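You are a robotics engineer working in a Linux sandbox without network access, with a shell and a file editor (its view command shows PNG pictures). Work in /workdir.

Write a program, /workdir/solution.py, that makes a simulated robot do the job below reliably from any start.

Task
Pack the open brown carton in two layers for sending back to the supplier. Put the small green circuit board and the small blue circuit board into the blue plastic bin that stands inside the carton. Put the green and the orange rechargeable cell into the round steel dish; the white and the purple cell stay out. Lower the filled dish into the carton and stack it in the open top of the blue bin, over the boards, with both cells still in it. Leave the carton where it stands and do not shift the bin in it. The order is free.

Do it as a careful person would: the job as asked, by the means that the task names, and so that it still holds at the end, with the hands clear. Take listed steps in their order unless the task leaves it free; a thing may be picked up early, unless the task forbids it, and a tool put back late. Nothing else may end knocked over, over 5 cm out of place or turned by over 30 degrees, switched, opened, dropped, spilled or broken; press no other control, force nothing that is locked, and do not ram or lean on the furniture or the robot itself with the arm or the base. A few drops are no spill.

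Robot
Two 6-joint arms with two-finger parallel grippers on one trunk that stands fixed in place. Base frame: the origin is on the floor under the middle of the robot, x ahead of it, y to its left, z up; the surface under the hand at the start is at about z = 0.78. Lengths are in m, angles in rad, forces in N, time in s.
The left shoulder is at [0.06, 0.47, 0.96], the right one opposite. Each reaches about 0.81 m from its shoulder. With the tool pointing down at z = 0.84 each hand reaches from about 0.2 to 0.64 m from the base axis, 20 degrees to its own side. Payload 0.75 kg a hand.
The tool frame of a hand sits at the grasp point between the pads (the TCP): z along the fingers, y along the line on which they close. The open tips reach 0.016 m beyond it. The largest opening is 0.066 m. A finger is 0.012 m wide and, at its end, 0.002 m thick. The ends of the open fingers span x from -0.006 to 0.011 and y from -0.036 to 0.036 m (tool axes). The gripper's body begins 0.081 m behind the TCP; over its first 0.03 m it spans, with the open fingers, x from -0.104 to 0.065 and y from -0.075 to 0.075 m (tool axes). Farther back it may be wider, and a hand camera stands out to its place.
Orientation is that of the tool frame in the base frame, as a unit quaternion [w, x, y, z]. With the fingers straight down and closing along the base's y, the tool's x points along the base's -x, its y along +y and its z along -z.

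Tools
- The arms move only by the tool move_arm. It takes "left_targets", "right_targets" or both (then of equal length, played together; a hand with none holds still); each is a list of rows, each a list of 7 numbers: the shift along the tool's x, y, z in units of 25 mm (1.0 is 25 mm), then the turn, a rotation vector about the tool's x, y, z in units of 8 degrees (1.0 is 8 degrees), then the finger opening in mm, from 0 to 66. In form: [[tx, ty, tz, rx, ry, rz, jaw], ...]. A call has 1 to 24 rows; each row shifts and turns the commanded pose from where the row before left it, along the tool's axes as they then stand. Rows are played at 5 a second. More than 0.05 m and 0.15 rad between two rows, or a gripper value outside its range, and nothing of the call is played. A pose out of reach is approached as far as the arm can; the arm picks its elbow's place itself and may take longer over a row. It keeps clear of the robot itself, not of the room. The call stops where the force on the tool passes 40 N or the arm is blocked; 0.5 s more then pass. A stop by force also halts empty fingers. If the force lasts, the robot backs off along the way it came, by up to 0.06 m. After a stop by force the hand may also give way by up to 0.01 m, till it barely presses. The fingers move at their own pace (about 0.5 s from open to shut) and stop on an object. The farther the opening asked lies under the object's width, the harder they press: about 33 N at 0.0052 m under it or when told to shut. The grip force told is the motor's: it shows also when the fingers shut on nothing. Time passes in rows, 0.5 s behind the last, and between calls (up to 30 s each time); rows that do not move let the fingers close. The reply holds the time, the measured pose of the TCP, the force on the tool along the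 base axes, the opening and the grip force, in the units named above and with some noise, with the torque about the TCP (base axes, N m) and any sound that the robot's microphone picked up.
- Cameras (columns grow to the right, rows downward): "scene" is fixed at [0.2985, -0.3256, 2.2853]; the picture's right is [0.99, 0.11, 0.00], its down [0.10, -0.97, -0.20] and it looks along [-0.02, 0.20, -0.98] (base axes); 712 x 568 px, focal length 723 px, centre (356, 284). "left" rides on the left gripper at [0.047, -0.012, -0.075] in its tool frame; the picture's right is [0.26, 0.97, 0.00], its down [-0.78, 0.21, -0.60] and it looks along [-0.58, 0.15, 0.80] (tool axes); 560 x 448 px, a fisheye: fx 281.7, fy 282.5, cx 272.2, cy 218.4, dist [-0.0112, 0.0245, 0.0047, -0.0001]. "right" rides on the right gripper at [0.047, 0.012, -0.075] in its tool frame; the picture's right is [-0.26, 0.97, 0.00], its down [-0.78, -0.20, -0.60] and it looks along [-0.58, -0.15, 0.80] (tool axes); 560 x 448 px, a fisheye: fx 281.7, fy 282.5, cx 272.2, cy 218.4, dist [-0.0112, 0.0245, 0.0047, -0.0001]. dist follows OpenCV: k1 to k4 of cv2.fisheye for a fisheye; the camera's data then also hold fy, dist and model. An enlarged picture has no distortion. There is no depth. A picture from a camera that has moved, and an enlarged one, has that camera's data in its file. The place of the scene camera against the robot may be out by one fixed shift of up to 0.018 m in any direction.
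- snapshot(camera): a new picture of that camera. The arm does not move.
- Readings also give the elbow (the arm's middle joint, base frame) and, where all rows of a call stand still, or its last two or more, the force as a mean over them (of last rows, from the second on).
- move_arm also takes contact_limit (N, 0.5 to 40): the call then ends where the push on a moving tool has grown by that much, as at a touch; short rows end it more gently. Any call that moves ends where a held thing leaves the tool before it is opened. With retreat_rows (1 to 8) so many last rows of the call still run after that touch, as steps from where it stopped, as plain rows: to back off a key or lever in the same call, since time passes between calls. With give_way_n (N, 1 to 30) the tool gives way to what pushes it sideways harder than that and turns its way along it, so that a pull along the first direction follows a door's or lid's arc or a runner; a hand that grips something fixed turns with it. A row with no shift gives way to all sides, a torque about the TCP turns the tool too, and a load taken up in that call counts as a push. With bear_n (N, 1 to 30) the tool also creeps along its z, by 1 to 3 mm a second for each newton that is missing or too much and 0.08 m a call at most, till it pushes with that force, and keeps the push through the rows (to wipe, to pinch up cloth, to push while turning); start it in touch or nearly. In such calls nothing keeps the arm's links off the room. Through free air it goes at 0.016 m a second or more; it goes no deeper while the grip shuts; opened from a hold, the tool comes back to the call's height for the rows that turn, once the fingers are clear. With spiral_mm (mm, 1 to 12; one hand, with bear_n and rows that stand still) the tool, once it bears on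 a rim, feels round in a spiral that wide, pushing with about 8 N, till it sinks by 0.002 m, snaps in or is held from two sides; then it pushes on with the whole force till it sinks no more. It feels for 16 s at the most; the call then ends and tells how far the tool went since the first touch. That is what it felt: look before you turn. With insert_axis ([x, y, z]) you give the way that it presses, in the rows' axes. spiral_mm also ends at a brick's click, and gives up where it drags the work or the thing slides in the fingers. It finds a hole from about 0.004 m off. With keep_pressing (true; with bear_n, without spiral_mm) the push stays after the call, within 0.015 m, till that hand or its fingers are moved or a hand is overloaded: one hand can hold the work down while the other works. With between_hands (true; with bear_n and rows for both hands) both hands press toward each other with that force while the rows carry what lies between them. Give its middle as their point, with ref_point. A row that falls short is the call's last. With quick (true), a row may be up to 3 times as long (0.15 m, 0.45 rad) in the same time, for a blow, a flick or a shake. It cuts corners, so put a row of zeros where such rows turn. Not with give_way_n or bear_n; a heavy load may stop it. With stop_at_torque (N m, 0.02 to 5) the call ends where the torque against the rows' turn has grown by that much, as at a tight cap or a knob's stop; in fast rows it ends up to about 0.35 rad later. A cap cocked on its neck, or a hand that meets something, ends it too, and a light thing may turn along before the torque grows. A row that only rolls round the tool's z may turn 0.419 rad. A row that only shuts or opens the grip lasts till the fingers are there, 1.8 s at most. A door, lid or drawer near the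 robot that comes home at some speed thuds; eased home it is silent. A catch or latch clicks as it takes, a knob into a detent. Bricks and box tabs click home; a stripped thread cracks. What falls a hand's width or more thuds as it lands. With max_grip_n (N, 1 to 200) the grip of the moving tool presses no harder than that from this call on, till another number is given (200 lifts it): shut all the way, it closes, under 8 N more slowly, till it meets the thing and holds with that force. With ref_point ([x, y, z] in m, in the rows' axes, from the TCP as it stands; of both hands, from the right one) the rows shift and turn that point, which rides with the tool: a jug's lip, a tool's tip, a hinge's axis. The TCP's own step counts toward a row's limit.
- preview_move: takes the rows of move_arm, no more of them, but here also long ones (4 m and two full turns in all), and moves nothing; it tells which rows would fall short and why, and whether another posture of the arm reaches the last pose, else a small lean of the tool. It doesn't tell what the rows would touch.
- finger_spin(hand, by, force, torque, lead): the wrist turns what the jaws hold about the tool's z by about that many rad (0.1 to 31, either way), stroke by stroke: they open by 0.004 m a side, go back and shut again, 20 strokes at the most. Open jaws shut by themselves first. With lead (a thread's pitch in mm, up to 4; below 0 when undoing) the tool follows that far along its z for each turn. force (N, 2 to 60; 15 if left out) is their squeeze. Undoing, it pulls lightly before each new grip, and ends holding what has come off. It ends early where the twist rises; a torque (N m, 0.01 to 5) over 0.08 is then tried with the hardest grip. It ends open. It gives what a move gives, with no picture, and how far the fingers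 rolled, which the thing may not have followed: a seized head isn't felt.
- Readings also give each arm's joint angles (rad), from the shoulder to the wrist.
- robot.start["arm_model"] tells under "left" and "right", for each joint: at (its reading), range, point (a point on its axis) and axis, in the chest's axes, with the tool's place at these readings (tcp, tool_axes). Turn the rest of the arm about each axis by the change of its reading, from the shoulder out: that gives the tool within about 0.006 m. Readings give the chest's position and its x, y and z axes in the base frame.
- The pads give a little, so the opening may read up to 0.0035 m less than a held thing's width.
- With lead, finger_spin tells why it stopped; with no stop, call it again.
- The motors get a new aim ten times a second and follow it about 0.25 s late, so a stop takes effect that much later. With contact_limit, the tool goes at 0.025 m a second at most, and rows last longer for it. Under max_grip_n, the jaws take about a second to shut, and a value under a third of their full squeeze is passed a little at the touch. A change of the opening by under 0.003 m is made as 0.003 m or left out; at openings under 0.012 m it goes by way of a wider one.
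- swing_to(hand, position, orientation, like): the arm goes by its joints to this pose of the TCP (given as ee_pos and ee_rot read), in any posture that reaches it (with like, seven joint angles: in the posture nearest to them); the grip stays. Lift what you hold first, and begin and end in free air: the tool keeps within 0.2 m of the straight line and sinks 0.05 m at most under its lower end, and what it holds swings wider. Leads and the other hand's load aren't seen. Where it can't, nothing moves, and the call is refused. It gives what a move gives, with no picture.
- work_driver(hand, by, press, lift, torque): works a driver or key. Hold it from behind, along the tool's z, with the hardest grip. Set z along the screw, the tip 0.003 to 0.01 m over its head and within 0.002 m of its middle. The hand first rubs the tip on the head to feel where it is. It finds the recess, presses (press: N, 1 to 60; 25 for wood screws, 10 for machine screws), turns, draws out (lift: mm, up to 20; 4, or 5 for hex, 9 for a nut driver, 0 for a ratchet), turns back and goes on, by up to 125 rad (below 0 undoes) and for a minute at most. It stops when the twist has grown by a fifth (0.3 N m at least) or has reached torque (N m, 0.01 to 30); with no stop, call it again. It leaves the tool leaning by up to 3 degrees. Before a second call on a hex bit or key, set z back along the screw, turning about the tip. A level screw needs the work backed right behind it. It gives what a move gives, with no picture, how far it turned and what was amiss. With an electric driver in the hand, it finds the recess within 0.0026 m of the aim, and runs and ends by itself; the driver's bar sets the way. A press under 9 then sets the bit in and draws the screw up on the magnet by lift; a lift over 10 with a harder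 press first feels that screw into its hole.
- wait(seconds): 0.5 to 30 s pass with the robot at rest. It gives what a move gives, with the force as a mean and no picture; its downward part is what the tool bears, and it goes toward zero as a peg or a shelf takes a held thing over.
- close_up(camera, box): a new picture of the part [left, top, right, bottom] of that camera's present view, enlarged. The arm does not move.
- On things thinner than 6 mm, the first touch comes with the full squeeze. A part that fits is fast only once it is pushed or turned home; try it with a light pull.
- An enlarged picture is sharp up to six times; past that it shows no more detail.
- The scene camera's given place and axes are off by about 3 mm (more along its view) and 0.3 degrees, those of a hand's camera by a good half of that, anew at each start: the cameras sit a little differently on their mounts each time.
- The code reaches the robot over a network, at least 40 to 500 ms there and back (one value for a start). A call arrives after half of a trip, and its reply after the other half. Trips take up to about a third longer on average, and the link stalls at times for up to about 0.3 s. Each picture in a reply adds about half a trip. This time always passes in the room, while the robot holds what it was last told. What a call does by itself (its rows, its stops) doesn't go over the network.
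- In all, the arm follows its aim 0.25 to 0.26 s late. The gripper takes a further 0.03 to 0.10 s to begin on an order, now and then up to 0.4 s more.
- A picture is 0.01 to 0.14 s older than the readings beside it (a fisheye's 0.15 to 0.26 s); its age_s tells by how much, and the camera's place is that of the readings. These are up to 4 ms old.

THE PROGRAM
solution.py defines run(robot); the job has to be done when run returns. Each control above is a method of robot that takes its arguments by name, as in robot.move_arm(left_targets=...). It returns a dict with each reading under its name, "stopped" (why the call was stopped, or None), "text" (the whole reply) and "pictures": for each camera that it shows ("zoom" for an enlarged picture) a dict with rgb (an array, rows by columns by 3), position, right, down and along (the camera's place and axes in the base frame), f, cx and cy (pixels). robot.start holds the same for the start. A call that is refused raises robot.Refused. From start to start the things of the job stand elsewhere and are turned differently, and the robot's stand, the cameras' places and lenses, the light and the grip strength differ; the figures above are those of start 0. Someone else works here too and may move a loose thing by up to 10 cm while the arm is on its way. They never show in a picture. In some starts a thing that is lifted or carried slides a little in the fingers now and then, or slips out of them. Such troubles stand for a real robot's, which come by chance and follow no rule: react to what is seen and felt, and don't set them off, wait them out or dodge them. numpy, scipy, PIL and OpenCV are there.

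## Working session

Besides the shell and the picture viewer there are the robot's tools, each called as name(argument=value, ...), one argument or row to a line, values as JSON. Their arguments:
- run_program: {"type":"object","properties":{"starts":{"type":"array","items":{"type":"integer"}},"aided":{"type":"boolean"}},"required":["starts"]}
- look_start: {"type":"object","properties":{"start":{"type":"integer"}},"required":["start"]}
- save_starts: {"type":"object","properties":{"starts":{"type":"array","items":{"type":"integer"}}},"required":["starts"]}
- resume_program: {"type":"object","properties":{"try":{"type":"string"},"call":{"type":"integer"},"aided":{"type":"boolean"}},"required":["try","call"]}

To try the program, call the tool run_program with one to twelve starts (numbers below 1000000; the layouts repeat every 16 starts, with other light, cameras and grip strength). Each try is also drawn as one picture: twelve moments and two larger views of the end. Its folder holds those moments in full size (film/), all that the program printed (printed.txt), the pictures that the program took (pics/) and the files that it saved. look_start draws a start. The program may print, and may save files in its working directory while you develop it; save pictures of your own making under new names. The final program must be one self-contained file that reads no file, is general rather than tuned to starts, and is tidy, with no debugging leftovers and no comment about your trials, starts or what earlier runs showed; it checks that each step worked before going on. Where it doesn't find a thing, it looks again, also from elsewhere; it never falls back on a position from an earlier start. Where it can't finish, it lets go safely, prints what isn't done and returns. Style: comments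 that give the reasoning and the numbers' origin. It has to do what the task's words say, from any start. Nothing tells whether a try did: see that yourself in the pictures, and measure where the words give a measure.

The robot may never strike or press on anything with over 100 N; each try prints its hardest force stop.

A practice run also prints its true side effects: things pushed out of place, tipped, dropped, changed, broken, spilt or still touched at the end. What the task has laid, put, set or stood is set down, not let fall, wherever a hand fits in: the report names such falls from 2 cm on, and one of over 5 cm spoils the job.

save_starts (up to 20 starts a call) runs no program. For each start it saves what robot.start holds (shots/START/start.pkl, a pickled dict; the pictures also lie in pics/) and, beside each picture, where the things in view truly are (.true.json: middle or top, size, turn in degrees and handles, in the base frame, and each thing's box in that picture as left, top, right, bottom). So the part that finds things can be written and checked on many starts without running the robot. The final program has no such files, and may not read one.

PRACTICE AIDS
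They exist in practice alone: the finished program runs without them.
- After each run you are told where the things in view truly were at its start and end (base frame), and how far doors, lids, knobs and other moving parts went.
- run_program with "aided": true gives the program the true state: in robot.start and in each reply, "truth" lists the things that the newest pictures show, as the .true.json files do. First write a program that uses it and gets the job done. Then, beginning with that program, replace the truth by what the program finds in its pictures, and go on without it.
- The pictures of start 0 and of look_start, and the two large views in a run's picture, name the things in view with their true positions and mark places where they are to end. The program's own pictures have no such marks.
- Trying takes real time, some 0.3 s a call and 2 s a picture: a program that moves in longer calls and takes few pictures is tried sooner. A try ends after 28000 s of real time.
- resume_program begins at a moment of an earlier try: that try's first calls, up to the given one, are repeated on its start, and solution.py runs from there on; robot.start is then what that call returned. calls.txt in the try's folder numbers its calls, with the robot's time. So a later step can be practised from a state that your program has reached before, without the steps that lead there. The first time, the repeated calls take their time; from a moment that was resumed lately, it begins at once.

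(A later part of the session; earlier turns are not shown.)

run_program(
  starts=[200,201,202,203,204,205,206,207,208,209,210,211],
)

```text
start 200: the program ran to its end; ended at 388 s after 243 calls; force stops 0; side effects: none; picture: runs/034_start200/film.png
truly, at the start (base frame, m): green relay board middle [0.364, 0.327, 0.791], turned 123.0 degrees; repair bin middle [0.34, -0.001, 0.846], turned -86.0 degrees; burnt blue relay board middle [0.409, 0.183, 0.791], turned -15.0 degrees; green rechargeable cell middle [0.45, -0.225, 0.787], turned -73.0 degrees; screw dish top [0.285, -0.306, 0.794], turned 95.0 degrees; orange rechargeable cell middle [0.388, -0.165, 0.787], turned 109.0 degrees; steel parts dish middle [0.285, -0.306, 0.801], turned 95.0 degrees; open carton middle [0.34, 0.0, 0.87], turned -3.0 degrees; large blue capacitor middle [0.53, 0.17, 0.822], turned -90.0 degrees; fresh carbon filter cassette middle [0.55, -0.07, 0.787], turned -90.0 degrees; yellow capacitor discharger middle [0.541, 0.085, 0.788], turned -90.0 degrees; power transistor middle [0.507, 0.02, 0.782], turned -90.0 degrees; power transistor middle [0.537, 0.02, 0.782], turned -90.0 degrees; white rechargeable cell middle [0.58, -0.29, 0.787], turned -90.0 degrees; power transistor middle [0.567, 0.02, 0.782], turned -90.0 degrees; purple rechargeable cell middle [0.58, -0.33, 0.787], turned -90.0 degrees
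truly, at the end (base frame, m): green relay board middle [0.288, -0.018, 0.799], turned -86.0 degrees; repair bin middle [0.34, -0.001, 0.846], turned -86.0 degrees; burnt blue relay board middle [0.397, 0.013, 0.799], turned 91.0 degrees; green rechargeable cell middle [0.385, 0.009, 0.893], turned 21.0 degrees; screw dish top [0.348, 0.002, 0.886], turned -178.0 degrees; orange rechargeable cell middle [0.394, 0.026, 0.893], turned 34.0 degrees; steel parts dish middle [0.349, 0.001, 0.893], turned -178.0 degrees; red probe lead middle [0.337, 0.684, 0.787]; black probe lead middle [0.36, 0.711, 0.79]; flux brush middle [0.495, -0.453, 0.784], turned -90.0 degrees; soldering iron stand middle [0.575, 0.49, 0.808], turned -90.0 degrees; red test probe middle [0.569, 0.695, 0.785], turned -90.0 degrees; soldering iron middle [0.586, 0.49, 0.823], turned -90.0 degrees; black test probe middle [0.569, 0.725, 0.785], turned -90.0 degrees
truly, parts that move: multimeter dial turns from 0 (shut) to 120 (open) degrees: 0 at the start, 0 to 0 on the way, 0 at the end; test fan rotor turns from 0 (shut) to 360 (open) degrees: 0 at the start, 0 to 0 on the way, 0 at the end; multimeter light button slides from 0 (shut) to 2 (open) mm: -0 at the start, -0 to -0 on the way, -0 at the end; preheater dial turns from 0 (shut) to 140 (open) degrees: 0 at the start, 0 to 0 on the way, 0 at the end

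start 201: the program ran to its end; ended at 373 s after 264 calls; force stops 0; side effects: none; picture: runs/034_start201/film.png
truly, at the start (base frame, m): green relay board middle [0.238, 0.39, 0.791], turned 12.0 degrees; repair bin middle [0.34, 0.049, 0.846], turned -86.0 degrees; burnt blue relay board middle [0.393, 0.351, 0.791], turned -74.0 degrees; green rechargeable cell middle [0.407, -0.152, 0.787], turned 20.0 degrees; screw dish top [0.291, -0.303, 0.794], turned -180.0 degrees; orange rechargeable cell middle [0.331, -0.179, 0.787], turned -141.0 degrees; steel parts dish middle [0.291, -0.303, 0.801], turned -180.0 degrees; open carton middle [0.34, 0.05, 0.87], turned -3.0 degrees; large blue capacitor middle [0.53, 0.22, 0.822], turned -90.0 degrees; yellow capacitor discharger middle [0.541, 0.135, 0.788], turned -90.0 degrees; fresh carbon filter cassette middle [0.55, -0.02, 0.787], turned -90.0 degrees; power transistor middle [0.566, 0.07, 0.782], turned -90.0 degrees
truly, at the end (base frame, m): repair bin middle [0.34, 0.049, 0.846], turned -86.0 degrees; burnt blue relay board middle [0.294, 0.031, 0.799], turned -86.0 degrees; green rechargeable cell middle [0.386, 0.051, 0.894], turned -155.0 degrees; screw dish top [0.346, 0.05, 0.888], turned -94.0 degrees; orange rechargeable cell middle [0.392, 0.071, 0.894], turned -155.0 degrees; steel parts dish middle [0.346, 0.05, 0.895], turned -94.0 degrees; red probe lead middle [0.337, 0.734, 0.787]; black probe lead middle [0.36, 0.761, 0.79]; flux brush middle [0.495, -0.403, 0.784], turned -90.0 degrees; soldering iron stand middle [0.575, 0.54, 0.808], turned -90.0 degrees
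truly, parts that move: test fan rotor turns from 0 (shut) to 360 (open) degrees: 0 at the start, 0 to 0 on the way, 0 at the end; voltage dial turns from 0 (shut) to 180 (open) degrees: 0 at the start, 0 to 0 on the way, 0 at the end; preheater dial turns from 0 (shut) to 140 (open) degrees: 0 at the start, 0 to 0 on the way, 0 at the end

start 202: the program ran to its end; ended at 337 s after 225 calls; force stops 0; side effects: none; picture: runs/034_start202/film.png
truly, at the start (base frame, m): green relay board middle [0.311, 0.305, 0.791], turned 174.0 degrees; repair bin middle [0.39, 0.049, 0.846], turned -86.0 degrees; burnt blue relay board middle [0.457, 0.335, 0.791], turned -28.0 degrees; green rechargeable cell middle [0.46, -0.163, 0.787], turned -3.0 degrees; screw dish top [0.323, -0.183, 0.794], turned -178.0 degrees; orange rechargeable cell middle [0.445, -0.322, 0.787], turned -108.0 degrees; steel parts dish middle [0.323, -0.183, 0.801], turned -178.0 degrees; open carton middle [0.39, 0.05, 0.87], turned -3.0 degrees
truly, at the end (base frame, m): green relay board middle [0.347, 0.034, 0.799], turned -88.0 degrees; repair bin middle [0.39, 0.049, 0.846], turned -86.0 degrees; burnt blue relay board middle [0.44, 0.061, 0.799], turned 95.0 degrees; green rechargeable cell middle [0.433, 0.069, 0.894], turned -126.0 degrees; screw dish top [0.394, 0.05, 0.89], turned -10.0 degrees; orange rechargeable cell middle [0.419, 0.094, 0.895], turned -117.0 degrees; steel parts dish middle [0.395, 0.05, 0.897], turned -10.0 degrees; red probe lead middle [0.387, 0.734, 0.787]; black probe lead middle [0.41, 0.761, 0.79]; flux brush middle [0.545, -0.403, 0.784], turned -90.0 degrees
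truly, parts that move: test fan rotor turns from 0 (shut) to 360 (open) degrees: 0 at the start, 0 to 0 on the way, 0 at the end; preheater dial turns from 0 (shut) to 140 (open) degrees: 0 at the start, 0 to 0 on the way, 0 at the end

start 203: the program ran to its end; ended at 334 s after 229 calls; force stops 0; side effects: none; picture: runs/034_start203/film.png
truly, at the start (base frame, m): green relay board middle [0.327, 0.302, 0.791], turned -136.0 degrees; repair bin middle [0.34, -0.001, 0.846], turned -86.0 degrees; burnt blue relay board middle [0.451, 0.304, 0.791], turned 82.0 degrees; green rechargeable cell middle [0.395, -0.174, 0.787], turned 177.0 degrees; screw dish top [0.266, -0.252, 0.794], turned 15.0 degrees; orange rechargeable cell middle [0.458, -0.305, 0.787], turned 68.0 degrees; steel parts dish middle [0.266, -0.252, 0.801], turned 15.0 degrees; open carton middle [0.34, 0.0, 0.87], turned -3.0 degrees; large blue capacitor middle [0.53, 0.17, 0.822], turned -90.0 degrees; yellow capacitor discharger middle [0.541, 0.085, 0.788], turned -90.0 degrees; power transistor middle [0.507, 0.02, 0.782], turned -90.0 degrees; power transistor middle [0.537, 0.02, 0.782], turned -90.0 degrees; fresh carbon filter cassette middle [0.55, -0.07, 0.787], turned -90.0 degrees
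truly, at the end (base frame, m): green relay board middle [0.385, 0.017, 0.799], turned 95.0 degrees; repair bin middle [0.34, -0.001, 0.846], turned -86.0 degrees; burnt blue relay board middle [0.304, 0.012, 0.799], turned 94.0 degrees; green rechargeable cell middle [0.371, -0.046, 0.895], turned 109.0 degrees; screw dish top [0.345, 0.0, 0.89], turned 169.0 degrees; orange rechargeable cell middle [0.328, 0.048, 0.898], turned 108.0 degrees; steel parts dish middle [0.346, 0.0, 0.897], turned 169.0 degrees; red probe lead middle [0.337, 0.684, 0.787]; black probe lead middle [0.36, 0.711, 0.79]; flux brush middle [0.495, -0.453, 0.784], turned -90.0 degrees; soldering iron stand middle [0.575, 0.49, 0.808], turned -90.0 degrees; multimeter dial middle [0.443, 0.86, 0.812], turned to 0.0 degrees (shut 0.0, open 120.0); long-nose pliers middle [0.324, 0.891, 0.786], turned -90.0 degrees; soldering iron middle [0.586, 0.49, 0.823], turned -90.0 degrees
truly, parts that move: multimeter dial turns from 0 (shut) to 120 (open) degrees: 0 at the start, 0 to 0 on the way, 0 at the end; test fan rotor turns from 0 (shut) to 360 (open) degrees: 0 at the start, 0 to 0 on the way, 0 at the end; multimeter light button slides from 0 (shut) to 2 (open) mm: -0 at the start, -0 to -0 on the way, -0 at the end; power supply switch slides from 0 (shut) to 12 (open) mm: -0 at the start, -0 to -0 on the way, -0 at the end; soldering temperature dial turns from 0 (shut) to 180 (open) degrees: 0 at the start, 0 to 0 on the way, 0 at the end; voltage dial turns from 0 (shut) to 180 (open) degrees: 0 at the start, 0 to 0 on the way, 0 at the end

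start 204: the program ran to its end; ended at 435 s after 246 calls; force stops 0; side effects: none; picture: runs/034_start204/film.png
truly, at the start (base frame, m): green relay board middle [0.297, 0.372, 0.791], turned 9.0 degrees; repair bin middle [0.34, 0.049, 0.846], turned -86.0 degrees; burnt blue relay board middle [0.426, 0.229, 0.791], turned 0.0 degrees; green rechargeable cell middle [0.433, -0.288, 0.787], turned 91.0 degrees; screw dish top [0.28, -0.29, 0.794], turned 150.0 degrees; orange rechargeable cell middle [0.45, -0.2, 0.787], turned -84.0 degrees; steel parts dish middle [0.28, -0.29, 0.801], turned 150.0 degrees; open carton middle [0.34, 0.05, 0.87], turned -3.0 degrees; power transistor middle [0.506, 0.07, 0.782], turned -90.0 degrees; large blue capacitor middle [0.53, 0.22, 0.822], turned -90.0 degrees; yellow capacitor discharger middle [0.541, 0.135, 0.788], turned -90.0 degrees; power transistor middle [0.536, 0.07, 0.782], turned -90.0 degrees; white rechargeable cell middle [0.58, -0.24, 0.787], turned -90.0 degrees; fresh carbon filter cassette middle [0.55, -0.02, 0.787], turned -90.0 degrees; purple rechargeable cell middle [0.58, -0.28, 0.787], turned -90.0 degrees; flux brush middle [0.495, -0.403, 0.784], turned -90.0 degrees
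truly, at the end (base frame, m): green relay board middle [0.293, 0.037, 0.799], turned -86.0 degrees; repair bin middle [0.34, 0.049, 0.846], turned -86.0 degrees; burnt blue relay board middle [0.393, 0.066, 0.799], turned 96.0 degrees; green rechargeable cell middle [0.372, 0.074, 0.894], turned -154.0 degrees; screw dish top [0.346, 0.049, 0.888], turned -119.0 degrees; orange rechargeable cell middle [0.381, 0.085, 0.893], turned -139.0 degrees; steel parts dish middle [0.346, 0.049, 0.895], turned -119.0 degrees; red probe lead middle [0.337, 0.734, 0.787]; black probe lead middle [0.36, 0.761, 0.79]; flux brush middle [0.495, -0.403, 0.784], turned -90.0 degrees; soldering iron stand middle [0.575, 0.54, 0.808], turned -90.0 degrees; soldering iron middle [0.586, 0.54, 0.823], turned -90.0 degrees
truly, parts that move: test fan rotor turns from 0 (shut) to 360 (open) degrees: 0 at the start, 0 to 0 on the way, 0 at the end; preheater dial turns from 0 (shut) to 140 (open) degrees: 0 at the start, 0 to 0 on the way, 0 at the end

start 205: the program ran to its end; ended at 427 s after 249 calls; force stops 0; side effects: none; picture: runs/034_start205/film.png
truly, at the start (base frame, m): green relay board middle [0.264, 0.406, 0.791], turned -95.0 degrees; repair bin middle [0.34, 0.099, 0.846], turned -86.0 degrees; burnt blue relay board middle [0.408, 0.402, 0.791], turned -112.0 degrees; green rechargeable cell middle [0.428, -0.039, 0.787], turned -95.0 degrees; screw dish top [0.328, -0.231, 0.794], turned 89.0 degrees; orange rechargeable cell middle [0.455, -0.253, 0.787], turned -110.0 degrees; steel parts dish middle [0.328, -0.231, 0.801], turned 89.0 degrees; open carton middle [0.34, 0.1, 0.87], turned -3.0 degrees; large blue capacitor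 middle [0.53, 0.27, 0.822], turned -90.0 degrees; yellow capacitor discharger middle [0.541, 0.185, 0.788], turned -90.0 degrees; power transistor middle [0.507, 0.12, 0.782], turned -90.0 degrees; power transistor middle [0.537, 0.12, 0.782], turned -90.0 degrees; power transistor middle [0.567, 0.12, 0.782], turned -90.0 degrees; fresh carbon filter cassette middle [0.55, 0.03, 0.787], turned -90.0 degrees; white rechargeable cell middle [0.58, -0.19, 0.787], turned -90.0 degrees
truly, at the end (base frame, m): green relay board middle [0.29, 0.083, 0.799], turned -87.0 degrees; repair bin middle [0.34, 0.099, 0.846], turned -86.0 degrees; burnt blue relay board middle [0.396, 0.117, 0.799], turned 97.0 degrees; green rechargeable cell middle [0.352, 0.065, 0.892], turned 105.0 degrees; screw dish top [0.342, 0.1, 0.886], turned 156.0 degrees; orange rechargeable cell middle [0.354, 0.05, 0.892], turned 100.0 degrees; steel parts dish middle [0.342, 0.1, 0.893], turned 156.0 degrees; red probe lead middle [0.337, 0.784, 0.787]; black probe lead middle [0.36, 0.811, 0.79]; soldering iron stand middle [0.575, 0.59, 0.808], turned -90.0 degrees; flux brush middle [0.495, -0.353, 0.784], turned -90.0 degrees; soldering iron middle [0.586, 0.59, 0.823], turned -90.0 degrees
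truly, parts that move: test fan rotor turns from 0 (shut) to 360 (open) degrees: 0 at the start, 0 to 0 on the way, 0 at the end; preheater dial turns from 0 (shut) to 140 (open) degrees: 0 at the start, 0 to 0 on the way, 0 at the end

start 206: the program ran to its end; ended at 467 s after 348 calls; force stops 0; side effects: none; picture: runs/034_start206/film.png
truly, at the start (base frame, m): green relay board middle [0.369, 0.323, 0.791], turned 75.0 degrees; repair bin middle [0.34, -0.001, 0.846], turned -86.0 degrees; burnt blue relay board middle [0.382, 0.179, 0.791], turned 23.0 degrees; green rechargeable cell middle [0.421, -0.163, 0.787], turned 166.0 degrees; screw dish top [0.282, -0.204, 0.794], turned -89.0 degrees; orange rechargeable cell middle [0.382, -0.351, 0.787], turned -87.0 degrees; steel parts dish middle [0.282, -0.204, 0.801], turned -89.0 degrees; open carton middle [0.34, 0.0, 0.87], turned -3.0 degrees; large blue capacitor middle [0.53, 0.17, 0.822], turned -90.0 degrees; power transistor middle [0.506, 0.02, 0.782], turned -90.0 degrees; yellow capacitor discharger middle [0.541, 0.085, 0.788], turned -90.0 degrees; power transistor middle [0.536, 0.02, 0.782], turned -90.0 degrees; fresh carbon filter cassette middle [0.55, -0.07, 0.787], turned -90.0 degrees; power transistor middle [0.566, 0.02, 0.782], turned -90.0 degrees
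truly, at the end (base frame, m): green relay board middle [0.38, -0.007, 0.799], turned -85.0 degrees; repair bin middle [0.34, -0.001, 0.846], turned -86.0 degrees; burnt blue relay board middle [0.294, -0.017, 0.799], turned -86.0 degrees; green rechargeable cell middle [0.336, 0.046, 0.894], turned 107.0 degrees; screw dish top [0.345, -0.001, 0.887], turned 111.0 degrees; orange rechargeable cell middle [0.374, 0.031, 0.894], turned -109.0 degrees; steel parts dish middle [0.345, -0.001, 0.894], turned 111.0 degrees; red probe lead middle [0.337, 0.684, 0.787]; black probe lead middle [0.36, 0.711, 0.79]; flux brush middle [0.495, -0.453, 0.784], turned -90.0 degrees; soldering iron stand middle [0.575, 0.49, 0.808], turned -90.0 degrees; red test probe middle [0.569, 0.695, 0.785], turned -90.0 degrees
truly, parts that move: multimeter dial turns from 0 (shut) to 120 (open) degrees: 0 at the start, 0 to 0 on the way, 0 at the end; test fan rotor turns from 0 (shut) to 360 (open) degrees: 0 at the start, 0 to 0 on the way, 0 at the end; multimeter light button slides from 0 (shut) to 2 (open) mm: -0 at the start, -0 to -0 on the way, -0 at the end; preheater dial turns from 0 (shut) to 140 (open) degrees: 0 at the start, 0 to 0 on the way, 0 at the end; charger spring contact slides from 0 (shut) to 4 (open) mm: -0 at the start, -0 to -0 on the way, -0 at the end
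Setback: the blue board is not where it was
Setback: the green board is not where it was
Setback: the green board is not where it was
Setback: the green board is not where it was
Setback: the green board is not where it was
Setback: the green board is not where it was
Setback: the green board is not where it was
Setback: the green board is not where it was
Not done: the green board is not in its place in the bin.

start 207: the program ran to its end; ended at 342 s after 244 calls; force stops 0; side effects: none; picture: runs/034_start207/film.png
truly, at the start (base frame, m): green relay board middle [0.271, 0.331, 0.791], turned -5.0 degrees; repair bin middle [0.34, 0.099, 0.846], turned -86.0 degrees; burnt blue relay board middle [0.428, 0.42, 0.791], turned 86.0 degrees; green rechargeable cell middle [0.414, -0.052, 0.787], turned 161.0 degrees; screw dish top [0.261, -0.175, 0.794], turned 7.0 degrees; orange rechargeable cell middle [0.393, -0.178, 0.787], turned 37.0 degrees; steel parts dish middle [0.261, -0.175, 0.801], turned 7.0 degrees; open carton middle [0.34, 0.1, 0.87], turned -3.0 degrees; fresh carbon filter cassette middle [0.55, 0.03, 0.787], turned -90.0 degrees; large blue capacitor middle [0.53, 0.27, 0.822], turned -90.0 degrees; yellow capacitor discharger middle [0.541, 0.185, 0.788], turned -90.0 degrees; white rechargeable cell middle [0.58, -0.19, 0.787], turned -90.0 degrees; power transistor middle [0.567, 0.12, 0.782], turned -90.0 degrees
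truly, at the end (base frame, m): green relay board middle [0.287, 0.088, 0.799], turned -94.0 degrees; repair bin middle [0.34, 0.099, 0.846], turned -86.0 degrees; green rechargeable cell middle [0.38, 0.087, 0.894], turned 121.0 degrees; screw dish top [0.342, 0.1, 0.888], turned 152.0 degrees; orange rechargeable cell middle [0.36, 0.142, 0.895], turned -97.0 degrees; steel parts dish middle [0.342, 0.1, 0.895], turned 152.0 degrees; red probe lead middle [0.337, 0.784, 0.787]; black probe lead middle [0.36, 0.811, 0.79]; flux brush middle [0.495, -0.353, 0.784], turned -90.0 degrees; soldering iron stand middle [0.575, 0.59, 0.808], turned -90.0 degrees
truly, parts that move: test fan rotor turns from 0 (shut) to 360 (open) degrees: 0 at the start, 0 to 0 on the way, 0 at the end; soldering temperature dial turns from 0 (shut) to 180 (open) degrees: 0 at the start, 0 to 0 on the way, 0 at the end; power supply switch slides from 0 (shut) to 12 (open) mm: -0 at the start, -0 to -0 on the way, -0 at the end; voltage dial turns from 0 (shut) to 180 (open) degrees: 0 at the start, 0 to 0 on the way, 0 at the end; preheater dial turns from 0 (shut) to 140 (open) degrees: 0 at the start, 0 to 0 on the way, 0 at the end
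Setback: the blue board is not seen in the bin

start 208: the program ran to its end; ended at 439 s after 278 calls; force stops 0; side effects: none; picture: runs/034_start208/film.png
truly, at the start (base frame, m): green relay board middle [0.314, 0.347, 0.791], turned -4.0 degrees; repair bin middle [0.34, -0.001, 0.846], turned -86.0 degrees; burnt blue relay board middle [0.329, 0.251, 0.791], turned -24.0 degrees; green rechargeable cell middle [0.43, -0.322, 0.787], turned 18.0 degrees; screw dish top [0.271, -0.313, 0.794], turned -88.0 degrees; orange rechargeable cell middle [0.44, -0.437, 0.787], turned 31.0 degrees; steel parts dish middle [0.271, -0.313, 0.801], turned -88.0 degrees; open carton middle [0.34, 0.0, 0.87], turned -3.0 degrees; large blue capacitor middle [0.53, 0.17, 0.822], turned -90.0 degrees; power transistor middle [0.506, 0.02, 0.782], turned -90.0 degrees; yellow capacitor discharger middle [0.541, 0.085, 0.788], turned -90.0 degrees; white rechargeable cell middle [0.58, -0.29, 0.787], turned -90.0 degrees; purple rechargeable cell middle [0.58, -0.33, 0.787], turned -90.0 degrees; power transistor middle [0.536, 0.02, 0.782], turned -90.0 degrees; flux brush middle [0.495, -0.453, 0.784], turned -90.0 degrees; fresh carbon filter cassette middle [0.55, -0.07, 0.787], turned -90.0 degrees
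truly, at the end (base frame, m): green relay board middle [0.386, 0.015, 0.799], turned 93.0 degrees; repair bin middle [0.34, -0.001, 0.846], turned -86.0 degrees; burnt blue relay board middle [0.299, -0.014, 0.799], turned -86.0 degrees; green rechargeable cell middle [0.33, 0.034, 0.896], turned -77.0 degrees; screw dish top [0.345, 0.0, 0.889], turned 90.0 degrees; orange rechargeable cell middle [0.333, 0.049, 0.896], turned -77.0 degrees; steel parts dish middle [0.345, 0.0, 0.896], turned 90.0 degrees; red probe lead middle [0.337, 0.684, 0.787]; black probe lead middle [0.36, 0.711, 0.79]; flux brush middle [0.495, -0.453, 0.784], turned -90.0 degrees; soldering iron stand middle [0.575, 0.49, 0.808], turned -90.0 degrees; red test probe middle [0.569, 0.695, 0.785], turned -90.0 degrees; multimeter dial middle [0.443, 0.86, 0.812], turned to 0.0 degrees (shut 0.0, open 120.0); soldering iron middle [0.586, 0.49, 0.823], turned -90.0 degrees; black test probe middle [0.569, 0.725, 0.785], turned -90.0 degrees
truly, parts that move: multimeter dial turns from 0 (shut) to 120 (open) degrees: 0 at the start, 0 to 0 on the way, 0 at the end; test fan rotor turns from 0 (shut) to 360 (open) degrees: 0 at the start, 0 to 0 on the way, 0 at the end; multimeter light button slides from 0 (shut) to 2 (open) mm: -0 at the start, -0 to -0 on the way, -0 at the end; preheater dial turns from 0 (shut) to 140 (open) degrees: 0 at the start, 0 to 0 on the way, 0 at the end; charger spring contact slides from 0 (shut) to 4 (open) mm: -0 at the start, -0 to -0 on the way, -0 at the end
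Setback: the dish does not hang in the hand as it should

start 209: the program ran to its end; ended at 429 s after 256 calls; force stops 0; side effects: none; picture: runs/034_start209/film.png
truly, at the start (base frame, m): green relay board middle [0.287, 0.187, 0.791], turned 34.0 degrees; repair bin middle [0.34, -0.001, 0.846], turned -86.0 degrees; burnt blue relay board middle [0.407, 0.324, 0.791], turned -127.0 degrees; green rechargeable cell middle [0.413, -0.321, 0.787], turned -180.0 degrees; screw dish top [0.276, -0.261, 0.794], turned -111.0 degrees; orange rechargeable cell middle [0.385, -0.396, 0.787], turned 130.0 degrees; steel parts dish middle [0.276, -0.261, 0.801], turned -111.0 degrees; open carton middle [0.34, 0.0, 0.87], turned -3.0 degrees; power transistor middle [0.507, 0.02, 0.782], turned -90.0 degrees; large blue capacitor middle [0.53, 0.17, 0.822], turned -90.0 degrees; flux brush middle [0.495, -0.453, 0.784], turned -90.0 degrees; yellow capacitor discharger middle [0.541, 0.085, 0.788], turned -90.0 degrees; white rechargeable cell middle [0.58, -0.29, 0.787], turned -90.0 degrees; purple rechargeable cell middle [0.58, -0.33, 0.787], turned -90.0 degrees; power transistor middle [0.537, 0.02, 0.782], turned -90.0 degrees; fresh carbon filter cassette middle [0.55, -0.07, 0.787], turned -90.0 degrees
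truly, at the end (base frame, m): green relay board middle [0.295, -0.017, 0.799], turned -87.0 degrees; repair bin middle [0.34, -0.001, 0.846], turned -86.0 degrees; burnt blue relay board middle [0.392, 0.012, 0.799], turned 85.0 degrees; green rechargeable cell middle [0.346, 0.035, 0.891], turned -81.0 degrees; screw dish top [0.348, -0.002, 0.885], turned 31.0 degrees; orange rechargeable cell middle [0.345, 0.049, 0.891], turned 94.0 degrees; steel parts dish middle [0.348, -0.001, 0.892], turned 31.0 degrees; red probe lead middle [0.337, 0.684, 0.787]; black probe lead middle [0.36, 0.711, 0.79]; flux brush middle [0.495, -0.453, 0.784], turned -90.0 degrees; soldering iron stand middle [0.575, 0.49, 0.808], turned -90.0 degrees; red test probe middle [0.569, 0.695, 0.785], turned -90.0 degrees; multimeter dial middle [0.443, 0.86, 0.812], turned to 0.0 degrees (shut 0.0, open 120.0); long-nose pliers middle [0.324, 0.891, 0.786], turned -90.0 degrees
truly, parts that move: multimeter dial turns from 0 (shut) to 120 (open) degrees: 0 at the start, 0 to 0 on the way, 0 at the end; test fan rotor turns from 0 (shut) to 360 (open) degrees: 0 at the start, 0 to 0 on the way, 0 at the end; multimeter light button slides from 0 (shut) to 2 (open) mm: -0 at the start, -0 to -0 on the way, -0 at the end; preheater dial turns from 0 (shut) to 140 (open) degrees: 0 at the start, 0 to 0 on the way, 0 at the end

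start 210: the program ran to its end; ended at 336 s after 247 calls; force stops 0; side effects: none; picture: runs/034_start210/film.png
truly, at the start (base frame, m): green relay board middle [0.255, 0.315, 0.791], turned -40.0 degrees; repair bin middle [0.34, -0.001, 0.846], turned -86.0 degrees; burnt blue relay board middle [0.437, 0.321, 0.791], turned 167.0 degrees; green rechargeable cell middle [0.457, -0.245, 0.787], turned -64.0 degrees; screw dish top [0.27, -0.335, 0.794], turned 16.0 degrees; orange rechargeable cell middle [0.441, -0.401, 0.787], turned -179.0 degrees; steel parts dish middle [0.27, -0.335, 0.801], turned 16.0 degrees; open carton middle [0.34, 0.0, 0.87], turned -3.0 degrees; large blue capacitor middle [0.53, 0.17, 0.822], turned -90.0 degrees; fresh carbon filter cassette middle [0.55, -0.07, 0.787], turned -90.0 degrees; power transistor middle [0.507, 0.02, 0.782], turned -90.0 degrees; yellow capacitor discharger middle [0.541, 0.085, 0.788], turned -90.0 degrees; power transistor middle [0.537, 0.02, 0.782], turned -90.0 degrees
truly, at the end (base frame, m): green relay board middle [0.295, -0.016, 0.799], turned -85.0 degrees; repair bin middle [0.34, -0.001, 0.846], turned -86.0 degrees; burnt blue relay board middle [0.387, 0.015, 0.799], turned 94.0 degrees; green rechargeable cell middle [0.384, -0.006, 0.896], turned 18.0 degrees; screw dish top [0.345, 0.0, 0.889], turned 90.0 degrees; orange rechargeable cell middle [0.396, 0.011, 0.896], turned 13.0 degrees; steel parts dish middle [0.345, 0.0, 0.896], turned 90.0 degrees; red probe lead middle [0.337, 0.684, 0.787]; black probe lead middle [0.36, 0.711, 0.79]; flux brush middle [0.495, -0.453, 0.784], turned -90.0 degrees; long-nose pliers middle [0.324, 0.891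, 0.786], turned -90.0 degrees; multimeter dial middle [0.443, 0.86, 0.812], turned to 0.0 degrees (shut 0.0, open 120.0); soldering iron stand middle [0.575, 0.49, 0.808], turned -90.0 degrees; red test probe middle [0.569, 0.695, 0.785], turned -90.0 degrees
truly, parts that move: multimeter dial turns from 0 (shut) to 120 (open) degrees: 0 at the start, 0 to 0 on the way, 0 at the end; test fan rotor turns from 0 (shut) to 360 (open) degrees: 0 at the start, 0 to 0 on the way, 0 at the end; multimeter light button slides from 0 (shut) to 2 (open) mm: -0 at the start, -0 to -0 on the way, -0 at the end; preheater dial turns from 0 (shut) to 140 (open) degrees: 0 at the start, 0 to 0 on the way, 0 at the end; charger spring contact slides from 0 (shut) to 4 (open) mm: -0 at the start, -0 to -0 on the way, -0 at the end

start 211: the program ran to its end; ended at 363 s after 273 calls; force stops 0; side effects: none; picture: runs/034_start211/film.png
truly, at the start (base frame, m): green relay board middle [0.257, 0.336, 0.791], turned 67.0 degrees; repair bin middle [0.34, -0.001, 0.846], turned -86.0 degrees; burnt blue relay board middle [0.326, 0.234, 0.791], turned -8.0 degrees; green rechargeable cell middle [0.425, -0.183, 0.787], turned -83.0 degrees; screw dish top [0.261, -0.229, 0.794], turned 4.0 degrees; orange rechargeable cell middle [0.433, -0.407, 0.787], turned 155.0 degrees; steel parts dish middle [0.261, -0.229, 0.801], turned 4.0 degrees; open carton middle [0.34, 0.0, 0.87], turned -3.0 degrees; large blue capacitor middle [0.53, 0.17, 0.822], turned -90.0 degrees; yellow capacitor discharger middle [0.541, 0.085, 0.788], turned -90.0 degrees; fresh carbon filter cassette middle [0.55, -0.07, 0.787], turned -90.0 degrees; power transistor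 middle [0.566, 0.02, 0.782], turned -90.0 degrees; white rechargeable cell middle [0.58, -0.29, 0.787], turned -90.0 degrees; purple rechargeable cell middle [0.58, -0.33, 0.787], turned -90.0 degrees
truly, at the end (base frame, m): green relay board middle [0.292, 0.012, 0.799], turned 91.0 degrees; repair bin middle [0.34, -0.001, 0.846], turned -86.0 degrees; green rechargeable cell middle [0.326, 0.031, 0.894], turned 117.0 degrees; screw dish top [0.346, -0.001, 0.889], turned 168.0 degrees; orange rechargeable cell middle [0.328, 0.047, 0.894], turned 106.0 degrees; steel parts dish middle [0.345, -0.001, 0.896], turned 168.0 degrees; red probe lead middle [0.337, 0.684, 0.787]; black probe lead middle [0.36, 0.711, 0.79]; flux brush middle [0.495, -0.453, 0.784], turned -90.0 degrees; soldering iron stand middle [0.575, 0.49, 0.808], turned -90.0 degrees; multimeter dial middle [0.443, 0.86, 0.812], turned to 0.0 degrees (shut 0.0, open 120.0); red test probe middle [0.569, 0.695, 0.785], turned -90.0 degrees; long-nose pliers middle [0.324, 0.891, 0.786], turned -90.0 degrees
truly, parts that move: multimeter dial turns from 0 (shut) to 120 (open) degrees: 0 at the start, 0 to 0 on the way, 0 at the end; test fan rotor turns from 0 (shut) to 360 (open) degrees: 0 at the start, 0 to 0 on the way, 0 at the end; multimeter light button slides from 0 (shut) to 2 (open) mm: -0 at the start, -0 to -0 on the way, -0 at the end; preheater dial turns from 0 (shut) to 140 (open) degrees: 0 at the start, 0 to 0 on the way, 0 at the end; charger spring contact slides from 0 (shut) to 4 (open) mm: -0 at the start, -0 to -0 on the way, -0 at the end
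Setback: the left hand has no room or reach to level the dish
Setback: the left hand has no room or reach to level the dish
Setback: the left hand has no room or reach to level the dish
```

```bash
cd /workdir && cmp solution.py dev/final_a.py && echo same && ls runs/034_start206 && ls runs/034_start206/pics | wc -l && ls runs/034_start206/pics | tail -8 && sed -n 1,6p runs/034_start206/calls.txt && for s in 201 207 211; do ls runs/034_start$s/pics | grep png | tail -22 | tr '\n' ' '; echo; done
```

```text
same
calls.txt
film
film.png
pics
printed.txt
solution.py
398
379_zoom.json
379_zoom.png
380_zoom.json
380_zoom.png
381_zoom.json
381_zoom.png
382_zoom.json
382_zoom.png
1 4.1 s move_arm
2 7.9 s move_arm
3 8.0 s snapshot
4 8.9 s close_up
5 9.2 s close_up
6 10.5 s close_up
269_zoom.png 270_zoom.png 271_zoom.png 272_zoom.png 273_zoom.png 274_zoom.png 275_zoom.png 276_zoom.png 277_zoom.png 278_zoom.png 280_left.png 283_left.png 289_scene.png 290_zoom.png 291_zoom.png 292_zoom.png 293_zoom.png 294_zoom.png 295_zoom.png 296_zoom.png 297_zoom.png 298_zoom.png 
246_scene.png 247_zoom.png 248_zoom.png 249_zoom.png 250_zoom.png 251_zoom.png 252_zoom.png 253_zoom.png 254_zoom.png 255_zoom.png 257_left.png 260_left.png 266_scene.png 267_zoom.png 268_zoom.png 269_zoom.png 270_zoom.png 271_zoom.png 272_zoom.png 273_zoom.png 274_zoom.png 275_zoom.png 
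282_zoom.png 283_zoom.png 285_scene.png 286_zoom.png 287_zoom.png 288_zoom.png 289_zoom.png 290_zoom.png 291_zoom.png 292_zoom.png 293_zoom.png 294_zoom.png 296_scene.png 297_zoom.png 298_zoom.png 299_zoom.png 300_zoom.png 301_zoom.png 302_zoom.png 303_zoom.png 304_zoom.png 305_zoom.png 
```

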